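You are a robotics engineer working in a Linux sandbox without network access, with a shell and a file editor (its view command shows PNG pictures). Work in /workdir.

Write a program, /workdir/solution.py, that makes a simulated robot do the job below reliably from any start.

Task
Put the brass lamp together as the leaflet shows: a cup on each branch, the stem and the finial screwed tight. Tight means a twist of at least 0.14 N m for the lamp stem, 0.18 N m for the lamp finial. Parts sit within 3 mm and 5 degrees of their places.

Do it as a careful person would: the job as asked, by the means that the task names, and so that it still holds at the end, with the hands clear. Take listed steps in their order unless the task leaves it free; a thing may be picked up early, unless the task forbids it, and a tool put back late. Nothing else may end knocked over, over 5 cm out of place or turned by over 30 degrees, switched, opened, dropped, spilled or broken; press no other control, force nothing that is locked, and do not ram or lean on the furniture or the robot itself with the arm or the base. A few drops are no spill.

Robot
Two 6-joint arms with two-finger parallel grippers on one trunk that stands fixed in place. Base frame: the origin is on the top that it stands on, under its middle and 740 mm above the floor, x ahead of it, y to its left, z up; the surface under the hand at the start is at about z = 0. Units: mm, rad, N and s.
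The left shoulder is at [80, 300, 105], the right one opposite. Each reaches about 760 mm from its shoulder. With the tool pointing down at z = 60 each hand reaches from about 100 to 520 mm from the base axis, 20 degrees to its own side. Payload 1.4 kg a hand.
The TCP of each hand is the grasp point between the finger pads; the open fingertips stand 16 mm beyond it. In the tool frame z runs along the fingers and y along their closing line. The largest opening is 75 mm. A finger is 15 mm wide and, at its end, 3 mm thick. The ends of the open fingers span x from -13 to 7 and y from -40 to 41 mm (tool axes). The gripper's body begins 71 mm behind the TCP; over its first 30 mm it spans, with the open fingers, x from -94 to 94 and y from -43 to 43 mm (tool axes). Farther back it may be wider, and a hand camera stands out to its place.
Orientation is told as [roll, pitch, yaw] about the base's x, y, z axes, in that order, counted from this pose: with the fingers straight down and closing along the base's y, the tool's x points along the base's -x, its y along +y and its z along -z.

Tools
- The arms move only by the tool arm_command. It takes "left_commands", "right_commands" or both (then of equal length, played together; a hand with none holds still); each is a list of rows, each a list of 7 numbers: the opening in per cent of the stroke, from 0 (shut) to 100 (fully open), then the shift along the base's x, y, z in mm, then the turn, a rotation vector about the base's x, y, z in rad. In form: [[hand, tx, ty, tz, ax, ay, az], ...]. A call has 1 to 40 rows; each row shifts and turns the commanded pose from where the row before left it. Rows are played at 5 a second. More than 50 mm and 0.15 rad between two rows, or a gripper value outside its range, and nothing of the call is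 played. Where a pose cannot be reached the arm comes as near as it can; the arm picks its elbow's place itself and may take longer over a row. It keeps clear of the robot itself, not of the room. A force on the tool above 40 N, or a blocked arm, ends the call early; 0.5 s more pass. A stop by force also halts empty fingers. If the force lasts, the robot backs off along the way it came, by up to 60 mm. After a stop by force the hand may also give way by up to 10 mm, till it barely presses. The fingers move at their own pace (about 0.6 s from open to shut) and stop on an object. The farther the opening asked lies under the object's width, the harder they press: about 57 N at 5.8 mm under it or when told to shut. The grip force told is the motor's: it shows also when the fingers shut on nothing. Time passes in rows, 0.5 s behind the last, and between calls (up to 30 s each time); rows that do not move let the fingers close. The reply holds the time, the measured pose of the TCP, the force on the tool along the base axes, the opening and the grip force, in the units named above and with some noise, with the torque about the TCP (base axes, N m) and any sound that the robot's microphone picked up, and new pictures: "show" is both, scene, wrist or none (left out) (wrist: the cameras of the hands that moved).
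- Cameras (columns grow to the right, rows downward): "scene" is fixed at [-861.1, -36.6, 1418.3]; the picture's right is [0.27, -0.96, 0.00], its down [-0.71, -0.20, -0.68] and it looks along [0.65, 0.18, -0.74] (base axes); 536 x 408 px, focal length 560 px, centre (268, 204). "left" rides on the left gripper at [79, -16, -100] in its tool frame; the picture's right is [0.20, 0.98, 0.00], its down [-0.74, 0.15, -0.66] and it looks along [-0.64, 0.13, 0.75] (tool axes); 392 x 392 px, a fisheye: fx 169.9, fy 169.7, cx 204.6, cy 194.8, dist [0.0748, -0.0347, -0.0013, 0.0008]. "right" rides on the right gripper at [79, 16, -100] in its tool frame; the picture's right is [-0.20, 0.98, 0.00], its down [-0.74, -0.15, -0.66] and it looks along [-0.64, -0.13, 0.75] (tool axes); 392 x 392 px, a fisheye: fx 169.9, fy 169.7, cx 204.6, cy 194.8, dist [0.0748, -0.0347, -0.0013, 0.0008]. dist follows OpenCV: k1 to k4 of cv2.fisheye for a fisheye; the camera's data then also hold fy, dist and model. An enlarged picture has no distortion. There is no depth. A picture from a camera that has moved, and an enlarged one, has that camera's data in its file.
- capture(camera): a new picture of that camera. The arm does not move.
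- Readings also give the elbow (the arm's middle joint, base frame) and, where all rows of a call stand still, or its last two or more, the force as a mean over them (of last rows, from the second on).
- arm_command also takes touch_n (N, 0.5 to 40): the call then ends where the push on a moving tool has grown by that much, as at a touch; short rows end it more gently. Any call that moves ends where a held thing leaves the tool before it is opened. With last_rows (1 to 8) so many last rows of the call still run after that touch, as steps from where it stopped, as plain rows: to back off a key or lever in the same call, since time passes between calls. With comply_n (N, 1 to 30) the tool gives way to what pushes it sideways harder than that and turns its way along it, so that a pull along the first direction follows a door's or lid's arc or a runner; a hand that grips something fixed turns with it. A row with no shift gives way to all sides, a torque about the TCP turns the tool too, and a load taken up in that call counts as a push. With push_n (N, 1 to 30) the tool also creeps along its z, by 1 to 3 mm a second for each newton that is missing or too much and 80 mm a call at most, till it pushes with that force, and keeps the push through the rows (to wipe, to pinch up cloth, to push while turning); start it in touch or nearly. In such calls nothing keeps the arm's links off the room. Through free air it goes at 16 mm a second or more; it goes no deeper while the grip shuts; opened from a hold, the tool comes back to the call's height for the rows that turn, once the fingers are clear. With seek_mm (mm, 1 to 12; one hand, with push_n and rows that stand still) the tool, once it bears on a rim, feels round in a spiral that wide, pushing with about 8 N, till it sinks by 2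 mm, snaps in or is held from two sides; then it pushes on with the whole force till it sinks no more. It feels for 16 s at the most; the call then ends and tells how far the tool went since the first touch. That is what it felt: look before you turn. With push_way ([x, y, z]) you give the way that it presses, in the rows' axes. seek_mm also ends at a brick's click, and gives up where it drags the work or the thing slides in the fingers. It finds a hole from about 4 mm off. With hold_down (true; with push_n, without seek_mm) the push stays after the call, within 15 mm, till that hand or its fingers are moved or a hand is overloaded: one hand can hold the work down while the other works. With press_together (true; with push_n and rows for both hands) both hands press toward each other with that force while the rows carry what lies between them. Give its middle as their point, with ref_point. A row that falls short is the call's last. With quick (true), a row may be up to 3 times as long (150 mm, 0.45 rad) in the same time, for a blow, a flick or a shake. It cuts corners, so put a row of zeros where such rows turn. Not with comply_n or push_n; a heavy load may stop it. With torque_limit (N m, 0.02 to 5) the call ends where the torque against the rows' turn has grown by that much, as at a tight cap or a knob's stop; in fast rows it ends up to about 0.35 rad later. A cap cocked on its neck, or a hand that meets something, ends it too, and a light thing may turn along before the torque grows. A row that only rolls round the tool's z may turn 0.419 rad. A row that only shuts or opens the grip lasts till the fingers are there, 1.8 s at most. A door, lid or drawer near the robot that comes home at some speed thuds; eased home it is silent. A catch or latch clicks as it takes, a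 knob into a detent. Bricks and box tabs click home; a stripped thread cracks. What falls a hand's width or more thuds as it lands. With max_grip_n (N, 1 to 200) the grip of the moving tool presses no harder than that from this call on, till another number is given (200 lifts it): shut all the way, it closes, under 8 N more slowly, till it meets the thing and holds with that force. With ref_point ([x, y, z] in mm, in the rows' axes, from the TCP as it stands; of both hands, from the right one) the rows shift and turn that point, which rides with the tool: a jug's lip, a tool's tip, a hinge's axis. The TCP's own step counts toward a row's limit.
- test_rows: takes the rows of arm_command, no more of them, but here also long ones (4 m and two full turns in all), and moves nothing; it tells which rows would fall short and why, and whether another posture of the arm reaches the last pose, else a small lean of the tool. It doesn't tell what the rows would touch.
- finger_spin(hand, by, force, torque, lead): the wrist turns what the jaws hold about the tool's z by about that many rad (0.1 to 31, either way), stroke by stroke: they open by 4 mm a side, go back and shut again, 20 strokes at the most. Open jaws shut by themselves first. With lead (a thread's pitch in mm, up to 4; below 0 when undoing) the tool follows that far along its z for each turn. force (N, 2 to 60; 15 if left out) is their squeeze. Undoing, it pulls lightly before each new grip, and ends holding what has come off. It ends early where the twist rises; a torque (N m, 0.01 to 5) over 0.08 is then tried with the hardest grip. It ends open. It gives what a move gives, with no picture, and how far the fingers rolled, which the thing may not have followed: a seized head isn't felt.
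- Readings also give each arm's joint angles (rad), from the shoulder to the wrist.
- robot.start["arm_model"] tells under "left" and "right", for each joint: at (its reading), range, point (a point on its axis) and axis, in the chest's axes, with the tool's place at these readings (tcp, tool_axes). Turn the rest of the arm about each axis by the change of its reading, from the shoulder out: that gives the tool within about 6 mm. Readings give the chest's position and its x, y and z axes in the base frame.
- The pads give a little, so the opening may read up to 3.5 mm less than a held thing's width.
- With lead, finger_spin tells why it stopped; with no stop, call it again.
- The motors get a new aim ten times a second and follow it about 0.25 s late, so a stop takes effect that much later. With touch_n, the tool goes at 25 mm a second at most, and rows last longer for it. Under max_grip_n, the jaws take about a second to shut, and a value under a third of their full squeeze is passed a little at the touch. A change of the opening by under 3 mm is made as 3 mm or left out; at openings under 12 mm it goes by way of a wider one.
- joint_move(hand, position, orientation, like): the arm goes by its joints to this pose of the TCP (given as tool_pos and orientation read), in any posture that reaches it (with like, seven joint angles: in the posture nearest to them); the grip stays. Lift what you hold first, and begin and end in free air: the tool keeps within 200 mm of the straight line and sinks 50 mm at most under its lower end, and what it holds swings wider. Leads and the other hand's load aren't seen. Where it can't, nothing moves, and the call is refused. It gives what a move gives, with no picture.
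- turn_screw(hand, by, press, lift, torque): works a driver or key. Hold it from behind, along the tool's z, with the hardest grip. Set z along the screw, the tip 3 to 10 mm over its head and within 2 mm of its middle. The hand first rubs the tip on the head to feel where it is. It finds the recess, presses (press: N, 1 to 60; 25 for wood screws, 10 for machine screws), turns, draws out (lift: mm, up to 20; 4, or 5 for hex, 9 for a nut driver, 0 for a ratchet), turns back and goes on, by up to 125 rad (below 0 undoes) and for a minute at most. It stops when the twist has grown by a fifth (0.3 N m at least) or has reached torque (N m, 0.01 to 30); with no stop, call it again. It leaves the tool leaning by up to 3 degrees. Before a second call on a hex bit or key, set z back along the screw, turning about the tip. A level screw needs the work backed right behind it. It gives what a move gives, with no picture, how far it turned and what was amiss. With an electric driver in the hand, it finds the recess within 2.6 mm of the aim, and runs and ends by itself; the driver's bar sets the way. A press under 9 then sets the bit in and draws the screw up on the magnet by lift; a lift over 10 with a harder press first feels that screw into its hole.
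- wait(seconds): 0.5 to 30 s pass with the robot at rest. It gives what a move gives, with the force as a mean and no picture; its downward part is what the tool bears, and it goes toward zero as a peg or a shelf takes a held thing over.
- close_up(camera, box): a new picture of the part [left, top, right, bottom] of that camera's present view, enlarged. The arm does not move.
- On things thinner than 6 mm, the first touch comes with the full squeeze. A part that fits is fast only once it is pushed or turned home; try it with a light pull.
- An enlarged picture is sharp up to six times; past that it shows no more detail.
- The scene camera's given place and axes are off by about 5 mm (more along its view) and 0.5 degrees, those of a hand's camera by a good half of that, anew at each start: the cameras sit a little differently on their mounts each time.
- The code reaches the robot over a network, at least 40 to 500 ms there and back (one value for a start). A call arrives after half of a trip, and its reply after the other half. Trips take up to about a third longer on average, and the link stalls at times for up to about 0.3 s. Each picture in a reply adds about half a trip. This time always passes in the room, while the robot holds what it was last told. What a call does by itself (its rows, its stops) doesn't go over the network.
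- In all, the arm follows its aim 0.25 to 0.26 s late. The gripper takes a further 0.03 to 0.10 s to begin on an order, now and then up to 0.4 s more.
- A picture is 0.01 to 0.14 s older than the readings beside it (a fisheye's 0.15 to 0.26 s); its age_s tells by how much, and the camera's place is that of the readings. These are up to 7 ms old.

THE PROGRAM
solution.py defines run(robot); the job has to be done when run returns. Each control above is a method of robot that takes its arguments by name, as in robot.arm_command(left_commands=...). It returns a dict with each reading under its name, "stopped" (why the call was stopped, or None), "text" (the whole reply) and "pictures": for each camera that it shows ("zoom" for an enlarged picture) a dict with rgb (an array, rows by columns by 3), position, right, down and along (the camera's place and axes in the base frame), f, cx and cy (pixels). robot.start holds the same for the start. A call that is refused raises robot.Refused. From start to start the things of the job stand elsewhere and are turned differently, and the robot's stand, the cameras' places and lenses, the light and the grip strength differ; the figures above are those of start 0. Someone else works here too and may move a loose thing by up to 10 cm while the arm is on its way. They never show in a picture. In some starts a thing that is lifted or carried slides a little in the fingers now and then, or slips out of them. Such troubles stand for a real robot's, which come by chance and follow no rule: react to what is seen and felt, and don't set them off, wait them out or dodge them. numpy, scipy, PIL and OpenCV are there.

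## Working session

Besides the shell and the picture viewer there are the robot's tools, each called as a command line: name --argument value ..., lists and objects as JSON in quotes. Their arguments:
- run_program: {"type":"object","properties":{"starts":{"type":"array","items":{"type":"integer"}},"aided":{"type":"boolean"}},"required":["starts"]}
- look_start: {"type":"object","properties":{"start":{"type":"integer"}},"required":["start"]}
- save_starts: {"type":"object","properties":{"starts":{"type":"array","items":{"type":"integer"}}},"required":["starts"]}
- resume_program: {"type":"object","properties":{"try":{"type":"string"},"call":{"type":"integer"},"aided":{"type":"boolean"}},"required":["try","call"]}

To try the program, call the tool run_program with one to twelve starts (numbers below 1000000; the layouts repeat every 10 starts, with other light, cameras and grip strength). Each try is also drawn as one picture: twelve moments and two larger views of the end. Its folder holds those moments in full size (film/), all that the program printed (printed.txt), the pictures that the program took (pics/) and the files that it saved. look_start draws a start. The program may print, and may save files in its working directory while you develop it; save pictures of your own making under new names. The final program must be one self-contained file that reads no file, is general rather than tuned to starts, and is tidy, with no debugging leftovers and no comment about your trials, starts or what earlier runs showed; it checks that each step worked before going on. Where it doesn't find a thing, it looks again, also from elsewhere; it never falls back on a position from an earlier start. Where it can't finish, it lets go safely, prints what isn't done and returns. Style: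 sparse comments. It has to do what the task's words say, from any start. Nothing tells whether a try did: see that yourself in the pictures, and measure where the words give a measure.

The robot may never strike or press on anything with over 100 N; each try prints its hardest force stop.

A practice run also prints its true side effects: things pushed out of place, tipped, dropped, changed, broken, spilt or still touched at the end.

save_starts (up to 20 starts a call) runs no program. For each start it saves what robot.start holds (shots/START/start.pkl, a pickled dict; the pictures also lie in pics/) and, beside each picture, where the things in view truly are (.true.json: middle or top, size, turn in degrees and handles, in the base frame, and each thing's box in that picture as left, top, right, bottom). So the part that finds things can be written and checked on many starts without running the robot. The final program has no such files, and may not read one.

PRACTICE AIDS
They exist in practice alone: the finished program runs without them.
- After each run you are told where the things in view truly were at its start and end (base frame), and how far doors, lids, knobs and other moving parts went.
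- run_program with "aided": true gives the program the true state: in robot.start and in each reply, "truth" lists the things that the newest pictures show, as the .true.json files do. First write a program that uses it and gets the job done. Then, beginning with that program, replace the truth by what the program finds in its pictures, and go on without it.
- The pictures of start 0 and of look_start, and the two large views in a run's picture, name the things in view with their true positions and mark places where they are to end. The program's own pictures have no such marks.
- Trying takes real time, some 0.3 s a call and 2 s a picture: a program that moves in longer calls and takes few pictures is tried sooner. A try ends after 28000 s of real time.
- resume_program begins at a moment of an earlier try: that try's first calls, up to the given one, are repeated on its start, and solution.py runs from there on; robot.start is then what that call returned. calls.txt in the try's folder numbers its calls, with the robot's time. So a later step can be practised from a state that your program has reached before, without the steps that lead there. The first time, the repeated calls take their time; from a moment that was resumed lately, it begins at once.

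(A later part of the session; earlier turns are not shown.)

```bash
cd /workdir/runs; cat 026*/trace.txt | cut -c1-700; echo; grep -v " sees .*[^D] \[" 022_start42/trace.txt | awk -F'[# ]' '($2>=50 && $2<=100) || ($2>=215 && $2<=266)' | cut -c1-220
```

```text
#2 ['time: 6.3'] [] [-1.05 -0.31  2.09  1.37  1.91 -0.56] [-0.36  0.43 -0.54  0.   -0.   -0.  ]
#3 ['time: 7.2'] [] [-1.05 -0.31  2.09  1.37  1.91 -0.56] [-0.  0.  0.  0. -0. -0.]
#4 ['time: 9.3', "right hand out of reach, approached as far as the arm can: row 6 (row 6: the arm would meet the robot's body; short by 12.0 mm and 0.035 rad)"] ['right hand out of reach, approached as far as the arm can'] [-1.04 -0.33  2.37  1.37  1.91 -0.57] [ 46.27 -45.68  44.6    0.12   0.2    0.08]
#4 [np.float64(64.0), np.float64(49.0), np.float64(34.0), np.float64(19.0), np.float64(5.0), np.float64(11.0), np.float64(26.0), np.float64(41.0), np.float64(56.0), np.float64(70.0), np.float64(85.0), np.float64(100.0), np.float64(85.0), np.float64(70.0), np.float64(56.0), np.float64(41.0), np.float64(26.0), np.float64(11.0), np.float64(5.0), np.float64(19.0), np.float64(34.0), np.float64(49.0), np.float64(64.0), np.float64(79.0)]
#5 ['time: 10.3'] [] [-1.04 -0.33  2.36  1.37  1.91 -0.57] [ 46.16 -45.7   44.67   0.12   0.2    0.08]
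#6 ['time: 12.1'] [] [-1.05 -0.31  2.1   1.37  1.9  -0.56] [-1.21 -1.16  0.88  0.01 -0.   -0.  ]
#6 commanded was [ 170.31 -336.35   92.32] read [ 171.2 -335.4   93.7] [[ 196.32 -382.14  129.51]
 [ 190.53 -372.06  120.14]
 [ 184.54 -361.61  111.27]
 [ 178.36 -350.83  102.93]
 [ 172.   -339.74   95.14]
 [ 165.46 -328.35   87.91]
 [ 158.78 -316.7    81.27]
 [ 151.95 -304.8    75.21]
 [ 145.   -292.68   69.76]
 [ 137.94 -280.37   64.92]
 [ 130.78 -267.88   60.71]
 [ 123.53 -255.25   57.13]]

#52 calibrated left 10 [ 0.05 -0.15 -0.06  3.66  1.89  3.46  0.    0.18 -0.    0.25  0.42  0.  ] [15.32  1.23 -0.82] [-1.14  0.53 -0.13 -0.25 -0.22  0.05]
#55 --- checkpoint 55 t=74 cpu=15
#55 truth: foot [ 3.  4. -0.] t1.03 branch [4. 4. 0.] t1.00 cup [ 4.  6. -0.] t1.07 branch [4. 5. 0.] t0.98 cup [ 4.  5. -0.] t1.07 branch [4. 5. 0.] t0.98 cup [ 5.  7. -0.] t1.10 branch [4. 3. 0.] t0.89 cup [ 4.  5. -0.
#55 rake [[  0.03   0.36   0.93 812.88]
#58 --- checkpoint 58 t=113 cpu=48
#58 truth: cup [-0.  6. -0.] t1.10 spacer [-3.  4.  0.] t1.04 bowl [-1.  7.  0.] t1.06
#58 rake [[  0.03   0.41   0.91 809.9 ]
#65 --- checkpoint 65 t=159 cpu=81
#65 truth: cup [-1.  6. -0.] t1.10 spacer [-3.  4.  0.] t1.04 bowl [-1.  7.  0.] t1.06 MISS finial[778. 271.  12.]
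#66 --- checkpoint 66 t=159 cpu=105
#66 truth: cup [-1.  6. -0.] t1.10 spacer [-3.  4.  0.] t1.04 bowl [-1.  7.  0.] t1.06 MISS finial[778. 271.  12.]
#66 scores [[1.0, 26.0, 30.0, 28.0, -2.0], [17.0, -30.0, -30.0, -30.0, 16.0], [3.0, -30.0, -1.0, 5.0, 6.0], [28.0, 26.0, 3.0, 27.0, 28.0], [24.0, 26.0, 29.0, 27.0, 23.0]]
#66 carry left branch [444. 290.  21.] to [360. 174.  87.] True 29.4 5.6
#76 gripped branch 5.6 5.2 58.1
#78 in hand [ 0.25 -0.01  0.71 -0.39 -0.16  0.09] 5.2 [ 0.9 -1.2 -1.5]
#79    stopped: stopped in row 7 (left hand): the held thing left the tool; the commanded pose is now the measured one
#79 Trouble: stopped in row 7 (left hand): the held thing left the tool; the commanded pose is now the measured one
#82 --- checkpoint 82 t=211 cpu=112
#82 truth: cup [ 1.  6. -0.] t1.10 MISS branch[432. 224.  21.] bowl [1. 7. 0.] t1.06 MISS finial[778. 271.  12.]
#84  [54] identify 430.0 228.0 21.0 branch0 0.85(q0.70 s0.53) branch0 0.51(q0.48 s0.28) branch0 0.50(q0.47 s0.28)
#85  [56] identify
#86 --- checkpoint 86 t=211 cpu=113
#86 truth: cup [ 1.  6. -0.] t1.10 bowl [1. 7. 0.] t1.06 MISS finial[778. 271.  12.]
#86 scores [[1.0, 26.0, 30.0, 28.0, -2.0], [17.0, -30.0, -30.0, -30.0, 16.0], [3.0, -30.0, -1.0, 6.0, 6.0], [28.0, 26.0, 3.0, 27.0, 28.0], [7.0, 21.0, 25.0, 22.0, 6.0]]
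#86 carry left branch [575. 162.  21.] to [365. 139.  87.] True 27.7 5.6
#95 gripped branch 5.6 5.2 57.8
#97 in hand [ 0.32  0.15 -0.1  -0.33  0.15  0.01] 5.2 [-1.   0.5 -2.5]
#215 lowered 0 3.2 [8.31 8.28 0.06] [-2.08 -1.55  5.58] [0.11 0.03 0.  ]
#234 lined up [ 0.77 22.76  0.  ]
#235 lowered 16 0 [ 4.28 21.6   0.04] [-1.77  0.    3.42] [0.06 0.08 0.01]
#236 lowered 16 1.2 [ 5.99 21.72  0.05] [ 0.97 -1.47  1.71] [ 0.02 -0.01  0.02]
#237 lowered 16 2.2 [ 5.96 21.63  0.05] [ 0.96 -1.9   2.95] [0.07 0.03 0.03]
#239 lowered 16 3.2 [ 6.81 21.76  0.05] [ 1.54 -1.74  2.84] [0.   0.   0.06]
#253 lined up [ 0.72 22.2   0.01]
#254 lowered 16 0 [ 4.26 19.61  0.03] [0.95 0.53 2.11] [ 0.05  0.02 -0.03]
#255 lowered 16 1.2 [ 4.8  17.88  0.03] [ 6.52 -1.6  -0.47] [ 0.05 -0.15 -0.02]
#256 lowered 16 2.2 [ 3.97 15.87  0.03] [ 5.6  -1.07 -0.5 ] [ 0.03 -0.1   0.04]
#257 lowered 0 0 [5.63 9.34 0.05] [-5.02  0.8   6.86] [ 0.1   0.19 -0.03]
#258 lowered 0 1.2 [6.17 7.55 0.04] [ 1.26 -0.98  2.8 ] [ 0.08  0.2  -0.03]
#259 lowered 0 2.2 [7.08 7.13 0.04] [-1.52 -0.99  5.21] [ 0.14  0.41 -0.01]
#260 lowered 0 3.2 [7.48 7.51 0.05] [ 1.79 -1.8   5.28] [0.19 0.3  0.02]
#262 Trouble: the branch does not go home
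#264 --- checkpoint 264 t=493 cpu=139
#264 truth: branch [6. 4. 2.] t1.00 branch [-2.  5.  0.] t0.98 cup [ 0.  5. -0.] t1.10 spacer [-3.  5.  0.] t1.04 bowl [0. 6. 0.] t1.06 MISS finial[778. 271.  12.]
#264 scores [[-30, -30]]
#264 Trouble: no place for the branch
#266 --- checkpoint 266 t=502 cpu=146
#266 truth: branch [6. 4. 1.] t1.00 branch [-2.  5.  0.] t0.98 cup [ 0.  5. -0.] t1.10 spacer [-3.  5.  0.] t1.04 bowl [0. 6. 0.] t1.06 MISS finial[778. 271.  12.]
#266 scores [[-30, -30]]
#266 Trouble: no place for the branch
```

```bash
cd /workdir/runs; cat 022_start42/trace.txt | awk -F'[# ]' '($2>=160 && $2<=256)' | grep -v truth | cut -c1-150
```

```text
#161  [95] left sees branch q0.65 n193 s0.4  [0.1 0.3 0.5] [-0.1 -0.1  0.1]
#161 in hand [ 0.1   0.24  0.42 -0.07 -0.08  0.09] 5.2 [ 0.5 -1.  -2.1]
#163  [96] left sees branch q0.62 n262 s0.3  [-0.   0.1 -0.1] [0.1 0.1 0.1]
#164  [97] left sees foot q0.62 n677 s1.2  [-0.3  0.7  0.4] [-0.   0.1  0.2]
#165  [98] scene sees foot q0.69 n954 s0.4  [0.4 1.  1.4] [-0. -0.  0.]
#168  [99] scene sees branch q0.71 n311 s1.9  [ 0.   4.9 -4.9] [ 0.  -0.1  0.1]
#168  [100] scene sees foot q0.69 n634 s0.5  [-0.3 -0.5 -0.7] [ 0.   0.  -0.1]
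#169  [101] left sees branch q0.63 n262 s0.7  [-0.2 -0.  -0.3] [ 0. -0. -0.]
#169  [102] left sees foot q0.63 n648 s1.7  [-0.5  0.3  1.1] [-0.   0.   0.2]
#171  [103] scene sees branch q0.70 n309 s1.2  [-0.9  6.4 -7.7] [ 0.1  0.  -0. ]
#171  [104] scene sees foot q0.69 n624 s0.5  [-0.1 -0.2 -0.3] [ 0.   0.  -0.1]
#172  [105] left sees branch q0.65 n261 s0.7  [-0.2  0.  -0.3] [-0. -0. -0.]
#172  [106] left sees foot q0.63 n651 s1.8  [-0.5  0.   1. ] [-0.  -0.   0.1]
#176 lined up [ 0.39 22.18  0.  ]
#177 lowered 16 0 [ 0.25 13.87  0.01] [ 1.41 -0.87  0.87] [ 0.   -0.04  0.  ]
#178 lowered 0 0 [ 0.4  -0.37  0.  ] [ 2.56 -1.34  6.95] [0.07 0.1  0.04]
#181  [107] left sees branch q0.64 n261 s1.6  [-0.4 -0.4 -0. ] [ 0.2  1.5 -0.2]
#181 placed branch True [ 0.23 -0.01  0.02]
#182  [108] scene sees branch q0.74 n290 s1.0  [-0.7  4.1 -4.8] [0. 0. 0.]
#183 --- checkpoint 183 t=347 cpu=135
#183 scores [[12.0, 12.0], [3.0, 6.0]]
#183 carry left branch [795. 360.  21.] to [418. 163.  87.] True 12.0 5.6
#185  [109] left sees branch q0.66 n318 s2.3  [ 1.6  0.3 -0.4] [ 0.2  0.1 -0.2]
#187  [110] left sees branch q0.68 n290 s3.6  [1.7 1.1 0.2] [0.  0.  0.1]
#187  [111] left sees branch q0.68 n291 s1.6  [2.  1.  0.1] [ 0.  -0.   0.1]
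#189  [112] left sees branch q0.67 n285 s1.2  [0.4 0.3 0.1] [0.1 0.1 0. ]
#192 gripped branch 5.6 5.2 57.8
#194  [113] left sees branch q0.63 n215 s0.4  [-0.2 -0.8  1.4] [-0.3  0.1 -0.1]
#194 in hand [-0.18 -0.76  1.37 -0.34  0.11 -0.12] 5.2 [ 5.8  0.  -0.9]
#196  [114] left sees branch q0.60 n214 s0.5  [-0.3 -0.  -0. ] [ 0.3 -0.   0.3]
#197  [115] left sees foot q0.58 n432 s2.0  [ 0.6 -1.3  0.6] [ 0.  -0.2 -0.1]
#198  [116] scene sees foot q0.67 n869 s0.9  [0.8 1.9 2.4] [-0.   0.   0.1]
#201  [117] scene sees branch q0.71 n322 s2.7  [-1.3 -3.2 -2.7] [-0.3 -0.2 -0.4]
#201  [118] scene sees foot q0.66 n585 s0.8  [0.2 0.2 0.3] [-0. -0. -0.]
#202  [119] left sees branch q0.61 n182 s1.4  [0.2 0.1 0. ] [0.  0.  0.3]
#202  [120] left sees foot q0.55 n169 s2.3  [-0.3  0.1  1. ] [-0.  -0.1 -0.1]
#205  [121] scene sees branch q0.71 n322 s2.8  [-1.4 -3.1 -4.8] [-0.2  0.1  0. ]
#205  [122] scene sees foot q0.65 n584 s0.5  [0.4 0.5 0.8] [-0. -0. -0.]
#206  [123] left sees branch q0.62 n182 s1.2  [ 0.3  0.1 -0. ] [-0.   0.   0.1]
#206  [124] left sees foot q0.58 n171 s1.4  [0.  0.1 0.2] [ 0.  -0.1  0.2]
#210 lined up [ 0.42 21.93  0.  ]
#211 lowered 16 0 [ 0.61 16.47  0.01] [-2.71  1.07  3.02] [0.   0.16 0.01]
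#212 lowered 0 0 [ 8.55 14.21  0.07] [-10.27   0.8   11.2 ] [0.11 0.41 0.06]
#213 lowered 0 1.2 [7.79 9.26 0.06] [ 0.21 -0.92  4.28] [ 0.08 -0.02  0.  ]
#214 lowered 0 2.2 [8.   8.52 0.06] [-3.35 -1.66  6.54] [0.12 0.1  0.01]
#215 lowered 0 3.2 [8.31 8.28 0.06] [-2.08 -1.55  5.58] [0.11 0.03 0.  ]
#217  [125] left sees branch q0.36 n173 s0.9 BAD [ 0.3  0.2 -0.1] [ 0.3 -0.   0.3]
#218  [126] left sees branch q0.42 n176 s1.4  [ 2.9 -0.1  1.8] [-2.2  5.3 -1.5]
#219  [127] left sees foot q0.36 n453 s4.9 BAD [ 2.6 -0.6  5.8] [ 0.3 -0.8  0. ]
#220  [128] scene sees foot q0.26 n855 s4.1 BAD [0.7 2.6 4.4] [-0.  -0.4  0.4]
#221  [129] scene sees foot q0.63 n851 s6.0  [0.7 2.1 3.9] [-0.2 -1.   0.6]
#221  [130] scene sees foot q0.63 n851 s6.0  [0.8 2.1 3.9] [-0.2 -1.   0.6]
#222  [131] left sees foot q0.60 n431 s1.3  [1.2 0.1 0.5] [ 0.1 -0.1  0. ]
#225  [132] scene sees branch q0.20 n332 s3.6 BAD [-2.4  1.2 -1. ] [0.1 0.3 0.4]
#225  [133] scene sees foot q0.62 n585 s3.4  [ 0.1 -0.2 -0.8] [-0.1  0.3 -0.4]
#226  [134] left sees branch q0.49 n89 s1.9  [0.5 0.5 0.2] [0.5 0.2 0. ]
#226  [135] left sees foot q0.55 n112 s0.7  [0.3 0.1 0.2] [-0.  -0.1  0. ]
#229  [136] scene sees branch q0.19 n334 s5.9 BAD [-1.9  3.   1.1] [-0.2  0.3  0.8]
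#229  [137] scene sees foot q0.60 n570 s2.2  [ 0.1 -0.  -0.4] [-0.1  0.2 -0.1]
#230  [138] left sees branch q0.58 n85 s0.9  [0.3 0.2 0.1] [ 0.2  0.1 -0. ]
#230  [139] left sees foot q0.55 n114 s1.7  [-0.1 -0.5  0.3] [ 0.1 -0.1 -0.1]
#234 lined up [ 0.77 22.76  0.  ]
#235 lowered 16 0 [ 4.28 21.6   0.04] [-1.77  0.    3.42] [0.06 0.08 0.01]
#236 lowered 16 1.2 [ 5.99 21.72  0.05] [ 0.97 -1.47  1.71] [ 0.02 -0.01  0.02]
#237 lowered 16 2.2 [ 5.96 21.63  0.05] [ 0.96 -1.9   2.95] [0.07 0.03 0.03]
#239 lowered 16 3.2 [ 6.81 21.76  0.05] [ 1.54 -1.74  2.84] [0.   0.   0.06]
#241  [140] left sees branch q0.57 n126 s2.6  [-0.9  0.5 -0.1] [1.2 0.7 1.1]
#242  [141] left sees foot q0.58 n374 s1.0  [0.9 0.8 0.4] [ 0.1 -0.1  0. ]
#243  [142] scene sees foot q0.65 n872 s1.8  [0.8 2.  2.2] [-0.   0.2 -0. ]
#246  [143] scene sees branch q0.23 n343 s4.6 BAD [-0.9  4.7  5.6] [-0.  -0.6  0.1]
#246  [144] scene sees foot q0.61 n576 s1.3  [0.7 1.  1.5] [0.  0.1 0. ]
#247  [145] left sees branch q0.53 n122 s0.8  [-0.4 -0.  -0. ] [-0.1 -0.1  0. ]
#247  [146] left sees foot q0.58 n113 s1.4  [0.4 0.1 0.2] [-0.1 -0.1  0.2]
#250  [147] scene sees branch q0.23 n342 s4.7 BAD [-1.   3.9  4.9] [-0.  -0.7  0.1]
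#250  [148] scene sees foot q0.62 n575 s1.1  [0.5 0.8 1.1] [0.  0.1 0.1]
#251  [149] left sees branch q0.57 n104 s0.5  [-0.2 -0.  -0. ] [-0. -0. -0.]
#251  [150] left sees foot q0.56 n112 s1.1  [-0.1  0.2 -0.1] [-0.  -0.1  0. ]
#253 lined up [ 0.72 22.2   0.01]
#254 lowered 16 0 [ 4.26 19.61  0.03] [0.95 0.53 2.11] [ 0.05  0.02 -0.03]
#255 lowered 16 1.2 [ 4.8  17.88  0.03] [ 6.52 -1.6  -0.47] [ 0.05 -0.15 -0.02]
#256 lowered 16 2.2 [ 3.97 15.87  0.03] [ 5.6  -1.07 -0.5 ] [ 0.03 -0.1   0.04]
```

```bash
cd /workdir; ls; ls src dev runs; wc -l src/*.py
```

```text
dev
pics
runs
shots
solution.py
src
start0
view
dev:
__pycache__
batch.py
build.py
cal0.pkl
cal0.py
cal1.py
cal2.py
cal3.py
conv.py
data.py
dry.py
ex.py
exp.py
geo0.pkl
geo0.py
geo1.py
grect.py
harness.py
kin.py
kin0.py
layout0.json
layout1.json
layout2.json
layout3.json
layout4.json
layout5.json
layout6.json
layout7.json
layout8.json
layout9.json
lib.py
mont.py
mos.py
ortho.py
plot.py
reach.py
rect.py
selfc.py
show.py
sim.py
sl.py
src_bak1
sub.py
t.py

runs:
002_start1
003_start9
004_start8
005_start11
005_start15
005_start20
005_start21
005_start22
005_start23
005_start24
005_start25
005_start26
005_start27
005_start28
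005_start29
006_start21
006_start36
006_start8
007_start1
007_start8
008_start1
008_start8
009_start8
010_start8
011_start8
012_start8
013_start8
014_start8
015_start8
016_start41
016_start45
017_start44
017_start48
018_start44
019_start48
020_start48
021_start48
022_start42
022_start43
022_start45
022_start48
023_start48
024_start48
025_start6
025_start7
026_start3

src:
a_geom.py
b_parts.py
c_vision.py
d_body.py
e_belief.py
f_arm.py
g_world.py
h_moves.py
i_grasps.py
j_handle.py
k_plan.py
l_find.py
m_main.py
   256 src/a_geom.py
    76 src/b_parts.py
   190 src/c_vision.py
   113 src/d_body.py
    80 src/e_belief.py
   164 src/f_arm.py
   267 src/g_world.py
   105 src/h_moves.py
   164 src/i_grasps.py
   248 src/j_handle.py
   156 src/k_plan.py
   319 src/l_find.py
   215 src/m_main.py
  2353 total
```

```bash
cd /workdir/src; cat a_geom.py b_parts.py
```

```text
"""Assembles the brass lamp: branches, cups, stem, drip dish, spacer, bowl, finial."""
import cv2
import numpy as np
from scipy.optimize import least_squares, linear_sum_assignment
from scipy.sparse.csgraph import dijkstra
from scipy.spatial import ConvexHull, cKDTree
from scipy.spatial.distance import cdist
from scipy.spatial.transform import Rotation

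DEG = np.pi / 180
EX, EY, EZ = np.eye(3)


# ---------------------------------------------------------------- poses

def rot(vector):
    return cv2.Rodrigues(np.asarray(vector, float))[0]


def rotvec(matrix):
    return Rotation.from_matrix(matrix[:3, :3]).as_rotvec()


def rx(a):
    c, s = np.cos(a), np.sin(a)
    return np.array([[1, 0, 0], [0, c, -s], [0, s, c]])


def ry(a):
    c, s = np.cos(a), np.sin(a)
    return np.array([[c, 0, s], [0, 1, 0], [-s, 0, c]])


def rz(a):
    c, s = np.cos(a), np.sin(a)
    return np.array([[c, -s, 0], [s, c, 0], [0, 0, 1]])


def pose(R=None, p=(0, 0, 0)):
    T = np.eye(4)
    if R is not None:
        T[:3, :3] = R
    T[:3, 3] = p
    return T


def shift(x=0., y=0., z=0.):
    return pose(None, (x, y, z))


def inv(T):
    return pose(T[:3, :3].T, -T[:3, :3].T @ T[:3, 3])


def apply(T, points):
    return np.asarray(points, float) @ T[:3, :3].T + T[:3, 3]


def twist(d):
    return pose(rot(d[3:]), d[:3])


def untwist(T):
    return np.r_[T[:3, 3], rotvec(T)]


def skew(v):
    return np.array([[0, -v[2], v[1]], [v[2], 0, -v[0]], [-v[1], v[0], 0]])


def adjoint(T):
    R = T[:3, :3]
    return np.block([[R, skew(T[:3, 3]) @ R], [np.zeros((3, 3)), R]])


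def spread(mm, degrees):
    """Covariance of a twist."""
    return np.diag(np.r_[np.broadcast_to(mm, 3), np.broadcast_to(degrees, 3) * DEG] ** 2)


def norm(v):
    return np.linalg.norm(v, axis=-1)


def unit(v):
    v = np.asarray(v, float)
    return v / np.maximum(norm(v), 1e-9)[..., None]


def wrap(a):
    return (a + np.pi) % (2 * np.pi) - np.pi


def angle(a, b):
    return np.arctan2(norm(np.cross(a, b)), np.dot(a, b))


def swing(a, b):
    """The least rotation that takes direction a to b."""
    return rot(unit(np.cross(a, b)) * angle(a, b))


def heading(v):
    return np.arctan2(v[1], v[0])


# ---------------------------------------------------------------- shapes

SHARP = np.cos(32 * DEG)


class Lathe:
    """A turned solid; the profile (r, z) runs up its outside."""

    def __init__(self, profile, at=(0, 0, 0), step=2.):
        self.profile, self.at = np.array(profile, float), np.array(at, float)
        a, b = self.profile[:-1], self.profile[1:]
        self.normals = unit((b - a)[:, ::-1] * [1, -1])
        edges, flanks = [], []
        closed = np.allclose(a[0], b[-1])
        for k in range(0 if closed else 1, len(a)):
            r, z = a[k]
            if r > .5:
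                t = np.linspace(0, 2 * np.pi, max(16, int(step ** -1 * 2 * np.pi * np.ceil(r - .3))), endpoint=False)
                out = np.c_[np.cos(t), np.sin(t), 0 * t]
                faces = [out * n[0] + EZ * n[1] for n in (self.normals[k - 1], self.normals[k])]
                edges.append(np.stack([out * r + EZ * z + self.at, np.cross(EZ, out), *faces], 1))
        for k in np.flatnonzero(np.abs(self.normals[:, 0]) > .05):
            n = max(1, int(round(norm(b[k] - a[k]) / step)))
            flanks += [np.r_[a[k] + (b[k] - a[k]) * (i + .5) / n, self.normals[k]] for i in range(n)]
        self.edges, self.flanks = np.concatenate(edges), np.array(flanks)

    def outline(self, eye):
        """Points and normals where the line of sight grazes the flanks."""
        e = eye - self.at
        r, z, nr, nz = np.tile(self.flanks, (2, 1)).T
        c = (r - nz * (e[2] - z) / nr) / max(np.hypot(e[0], e[1]), 1e-6)
        t = heading(e) + np.arccos(np.clip(c, -1, 1)) * np.repeat([1, -1], len(self.flanks))
        points = np.c_[r * np.cos(t), r * np.sin(t), z] + self.at
        return points, np.c_[nr * np.cos(t), nr * np.sin(t), nz], np.abs(c) < 1

    def hides(self, eye, points):
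        e, d = eye - self.at, points - eye
        (r0, z0), (r1, z1) = self.profile[:-1].T, self.profile[1:].T
        flat = np.abs(z1 - z0) < 1e-3
        dz = np.where(np.abs(d[:, 2:]) < 1e-9, 1e-9, d[:, 2:])
        A, B, C = (d[:, :2] ** 2).sum(1)[:, None], (d[:, :2] @ e[:2])[:, None], e[:2] @ e[:2]
        t = (z0[flat] - e[2]) / dz
        rr = A * t * t + 2 * B * t + C
        hit = ((t > 0) & (t < 1) & ((rr - r0[flat] ** 2) * (rr - r1[flat] ** 2) < 0)).any(1)
        r0, z0, r1, z1 = r0[~flat], z0[~flat], r1[~flat], z1[~flat]
        k = (r1 - r0) / (z1 - z0)
        u, v = r0 + k * (e[2] - z0), k * dz
        a, b, c = A - v * v + 1e-12, B - u * v, C - u * u
        disc = b * b - a * c
        root = np.sqrt(np.maximum(disc, 0))
        for t in ((-b - root) / a, (-b + root) / a):
            z = e[2] + t * dz
            hit |= ((disc > 0) & (t > 0) & (t < 1) & ((z - z0) * (z - z1) < 0)).any(1)
        return hit

    def triangles(self):
        t = np.linspace(0, 2 * np.pi, 21)
        r, z = self.profile.T[:, :, None]
        grid = np.stack([r * np.cos(t), r * np.sin(t), z + 0 * t], -1) + self.at
        a, b, c, d = grid[:-1, :-1], grid[:-1, 1:], grid[1:, 1:], grid[1:, :-1]
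        return np.concatenate([np.stack(f, -2).reshape(-1, 3, 3) for f in ((a, b, c), (a, c, d))])


class Block:
    """A solid with flat faces, given as convex pieces; loops are the outlines of its side faces."""

    def __init__(self, pieces, loops=(), width=0., T=np.eye(4), step=2.):
        faces, edges = [], []
        for piece in pieces:
            piece = np.array(piece, float)
            if piece.shape[1] == 2:
                piece = np.array([(x, y, z) for x, z in piece for y in (-width / 2, width / 2)])
            hull = ConvexHull(piece := apply(T, piece))
            for corners, plane in zip(piece[hull.simplices], hull.equations):
                turn = np.cross(corners[1] - corners[0], corners[2] - corners[0]) @ plane[:3]
                faces.append(corners if turn > 0 else corners[::-1])
        for loop, w in loops:
            a = np.array([(x, 0, z) for x, z in loop], float)
            along = np.roll(a, -1, 0) - a
            normals = np.cross(EY, unit(along))
            for k in range(len(a)):
                lines = [(a[k] + side * w / 2 * EY, along[k], normals[k], side * EY) for side in (-1, 1)]
                lines.append((a[k] - w / 2 * EY, w * EY, normals[k - 1], normals[k]))
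                for start, run, n1, n2 in lines:
                    n = max(1, int(round(norm(run) / step)))
                    edges += [(start + run * (i + .5) / n, unit(run), n1, n2) for i in range(n)]
        self.faces = np.array(faces)
        self.edges = np.array(edges).reshape(-1, 4, 3) @ T[:3, :3].T
        self.edges[:, 0] += T[:3, 3]

    def hides(self, eye, points):
        f = self.faces - eye
        n = np.cross(f[:, 1] - f[:, 0], f[:, 2] - f[:, 0])
        offset = (n * f[:, 0]).sum(1)
        f, n, offset = f[offset < 0], n[offset < 0], offset[offset < 0]
        d = points - eye
        hit = d @ n.T < offset
        for k in range(3):
            hit &= d @ np.cross(f[:, k], f[:, k - 2]).T <= 0
        return hit.any(1)

    def triangles(self):
        return self.faces


class Shape:
    def __init__(self, *solids):
        self.solids = solids
        self.edges = np.concatenate([s.edges for s in solids])
        self.faces = np.concatenate([s.triangles() for s in solids])
        corners = self.faces.reshape(-1, 3)
        self.hull = corners[ConvexHull(corners).vertices]
        self.middle = (corners.min(0) + corners.max(0)) / 2
        self.radius = norm(corners - self.middle).max()

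    def surface(self, gap):
        """Points on the surface, about gap apart."""
        a, b, c = self.faces.transpose(1, 0, 2)
        counts = np.ceil(np.max([norm(b - a), norm(c - b), norm(a - c)], 0) / gap * 1.5 + 1e-6).astype(int)
        points = []
        for n in np.unique(counts):
            weights = np.array([(i, j, n - i - j) for i in range(n + 1) for j in range(n + 1 - i)]) / n
            points.append((weights @ self.faces[counts == n]).reshape(-1, 3))
        points = np.vstack(points)
        points = points[np.argsort(-norm(points - self.middle))]
        return points[np.unique(np.round(points / gap), axis=0, return_index=True)[1]]

    def hides(self, eye, points):
        hit = np.zeros(len(points), bool)
        d = unit(points - eye)
        near = np.flatnonzero(norm(np.cross(d, self.middle - eye)) < self.radius)
        for solid in self.solids:
            near = near[~hit[near]]
            hit[near] = solid.hides(eye, points[near])
        return hit

    def candidates(self, eye):
        """Edge points, the normals of their sight planes, outward directions, use and contour flags."""
        p, t, n1, n2 = self.edges.transpose(1, 0, 2)
        v = eye - p
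        front1, front2 = (n1 * v).sum(1) > 0, (n2 * v).sum(1) > 0
        m, out = unit(np.cross(v, t)), unit(n1 + n2)
        m *= np.where((m * out).sum(1) < 0, -1, 1)[:, None]
        contour = front1 != front2
        rows = [(p, m, out, contour | (front1 & front2 & ((n1 * n2).sum(1) < SHARP)), contour)]
        for solid in self.solids:
            if isinstance(solid, Lathe):
                p, n, ok = solid.outline(eye)
                rows.append((p, n, n, ok, ok))
        return [np.concatenate(column) for column in zip(*rows)]
# ---------------------------------------------------------------- the parts (mm; z up as assembled)

def box(x0, x1, z0, z1):
    return [(x0, z0), (x1, z0), (x1, z1), (x0, z1)]


DIM = dict(
    foot=[(0, 0), (66, 0), (66, 4.9), (60, 4.9), (60.5, 9), (56.8, 14.5), (39, 24.2), (25, 33), (15.1, 45), (11.5, 54.5),
          (18.9, 58.8), (18.9, 62.8), (12.1, 67), (12.1, 83), (44, 83), (44, 87), (16, 87), (16, 109), (3.55, 109),
          (3.55, 117.9), (2.8, 119), (0, 119)],
    socket=[30, 9.82, 6, 7.25, 3.3, 87, 106.55],
    tab=[(-4.9, 0), (4.9, 0), (6.85, 3.3), (6.85, 41.9), (0, 51.9), (-6.85, 41.9), (-6.85, 3.3)],
    lower=[(6.85, 31.7), (17.3, 35.1), (21.2, 35.6), (25.5, 34.4), (28.2, 32), (40.2, 14.1), (44.3, 10.6), (50.9, 8.2),
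           (68.3, 8.2), (73.8, 10.6), (77.8, 14.7), (80, 19.8), (80, 35)],
    upper=[(6.85, 39.4), (15.8, 42.5), (21.6, 43.1), (28.9, 41.2), (34.1, 36.6), (46, 19), (48.3, 17.1), (52, 15.5),
           (66.8, 15.5), (70.3, 17.2), (71.8, 19), (72.6, 21), (72.6, 35)],
    thick=[5.6],
    peg=[(0, 35), (11, 35), (11, 37.1), (3.55, 37.1), (3.55, 46), (2, 49.2), (0, 49.2)],
    pegx=[76.3],
    cup=[(0, 14), (4, 14), (4, 0), (11.9, 0), (11.9, 2.9), (7.9, 7), (7.8, 10.1), (18.4, 17.6), (21.6, 22.5), (22.75, 28),
         (22.75, 31.9), (20.15, 31.9), (20.15, 23.9), (13, 20), (0, 18)],
    dish=[(4.5, 0), (22, 0), (29.2, 1.8), (29.25, 10), (26.65, 10), (25.1, 7), (12.1, 7), (11.1, 10), (4.5, 10), (4.5, 0)],
    spacer=[(4.45, 0), (9, 0), (13.5, 2), (16.5, 5.5), (17.8, 11), (16.5, 16.5), (13.5, 20), (9, 22), (4.45, 22), (4.45, 0)],
    bowl=[(4.45, 0), (20, 0), (39, 5), (47.9, 13.2), (47.9, 16.1), (45.35, 16.1), (41, 10.5), (33, 7), (11, 4), (11, 22.1),
          (4.45, 22.1), (4.45, 0)],
    stem=[(0, 14), (4, 14), (4, 1.5), (5.5, 0), (16, 0), (16, 12.1), (9, 19.1), (14.5, 34.2), (14.5, 52.4), (7.8, 66.6),
          (13.9, 72.6), (13.9, 75.7), (3.5, 75.7), (3.5, 137.5), (2.7, 138.8), (0, 138.8)],
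    can=[(0, 0), (28.5, 0), (28.5, 192), (26, 195), (0, 195)],
    finial=[(0, 12), (4, 12), (4, 1.5), (5.5, 0), (13, 0), (13, 14), (8.1, 17.7), (6.9, 22), (12.2, 30), (10.6, 38), (.5, 58), (0, 58)],
)


def build(name, D=DIM):
    if name == 'foot':
        x, a, b, c, d, z0, z1 = D['socket']
        solids = [Lathe(D['foot'], step=3.)]
        for k in range(5):
            T = pose(rz(k * 72 * DEG)) @ pose(rx(90 * DEG), (x, 0, (z0 + z1) / 2))
            walls = [box(-a, -c, -b, b), box(c, a, -b, b), box(-c, c, -b, -d), box(-c, c, d, b)]
            solids.append(Block(walls, [(box(-a, a, -b, b), z1 - z0), (box(-c, c, -d, d)[::-1], z1 - z0)], z1 - z0, T))
        return Shape(*solids)
    if name == 'branch':
        tab, lower, upper, w = [list(map(tuple, D[k])) for k in ('tab', 'lower', 'upper')] + [D['thick'][0]]
        bar = [[lower[k], lower[k + 1], upper[k + 1], upper[k]] for k in range(len(lower) - 1)]
        loop = tab[:3] + lower + upper[::-1] + tab[3:]
        return Shape(Block([tab] + bar, [(loop, w)], w), Lathe(D['peg'], (D['pegx'][0], 0, 0), 1.5))
    if name == 'rack':
        bars = [(box(-105, 105, 0, 6), 110, 0), (box(-100, 100, 6, 14), 16, 31)]
        bars += [(box(x - 9, x + 9, 6, 26), 24, -32) for x in range(-84, 85, 42)]
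        return Shape(*[Block([side], [(side, w)], w, shift(y=y), 4.) for side, w, y in bars])
    return Shape(Lathe(D[name]))


SHAPES = {name: build(name) for name in ('foot', 'branch', 'cup', 'dish', 'spacer', 'bowl', 'stem', 'finial', 'rack', 'can')}


def resting(kind, down, weight):
    """The pose of a part on the table, on the face of its hull that lies this way from its centre of weight."""
    hull = SHAPES[kind].hull
    faces = ConvexHull(hull).equations
    normal = faces[np.argmax(faces[:, :3] @ down / -(faces[:, :3] @ weight + faces[:, 3])), :3]
    if kind != 'branch':
        normal = np.array([np.hypot(*normal[:2]), 0, normal[2]])
    R = swing(normal, -EZ) if normal[2] < .99 else rx(np.pi)
    return pose(R, np.r_[-(R @ SHAPES[kind].middle)[:2], -(hull @ R[2]).min()])


# how each part may lie about; the first way is upright
RESTS = {kind: [resting(kind, down, np.array(weight)) for down in downs] for kind, weight, downs in (
    ('foot', (0, 0, 30), [-EZ]), ('branch', (36, 0, 25), [-EZ, EY, -EY]), ('cup', (0, 0, 17), [-EZ, EZ, EX]),
    ('dish', (0, 0, 4), [-EZ, EZ]), ('spacer', (0, 0, 11), [-EZ, EX]), ('bowl', (0, 0, 8), [-EZ, EZ]),
    ('stem', (0, 0, 40), [-EZ, EX]), ('finial', (0, 0, 20), [-EZ, EX]),
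    ('rack', (0, 0, 4), [-EZ]), ('can', (0, 0, 99), [-EZ]))}
MASS = dict(branch=.05, cup=.12, dish=.12, spacer=.12, bowl=.28, stem=.37, finial=.13)
LEAN = np.array([150., 0, 266])
LEAFLET = Shape(Block([[(0, 0), (150, 266), (170, 0)]], width=420))
```

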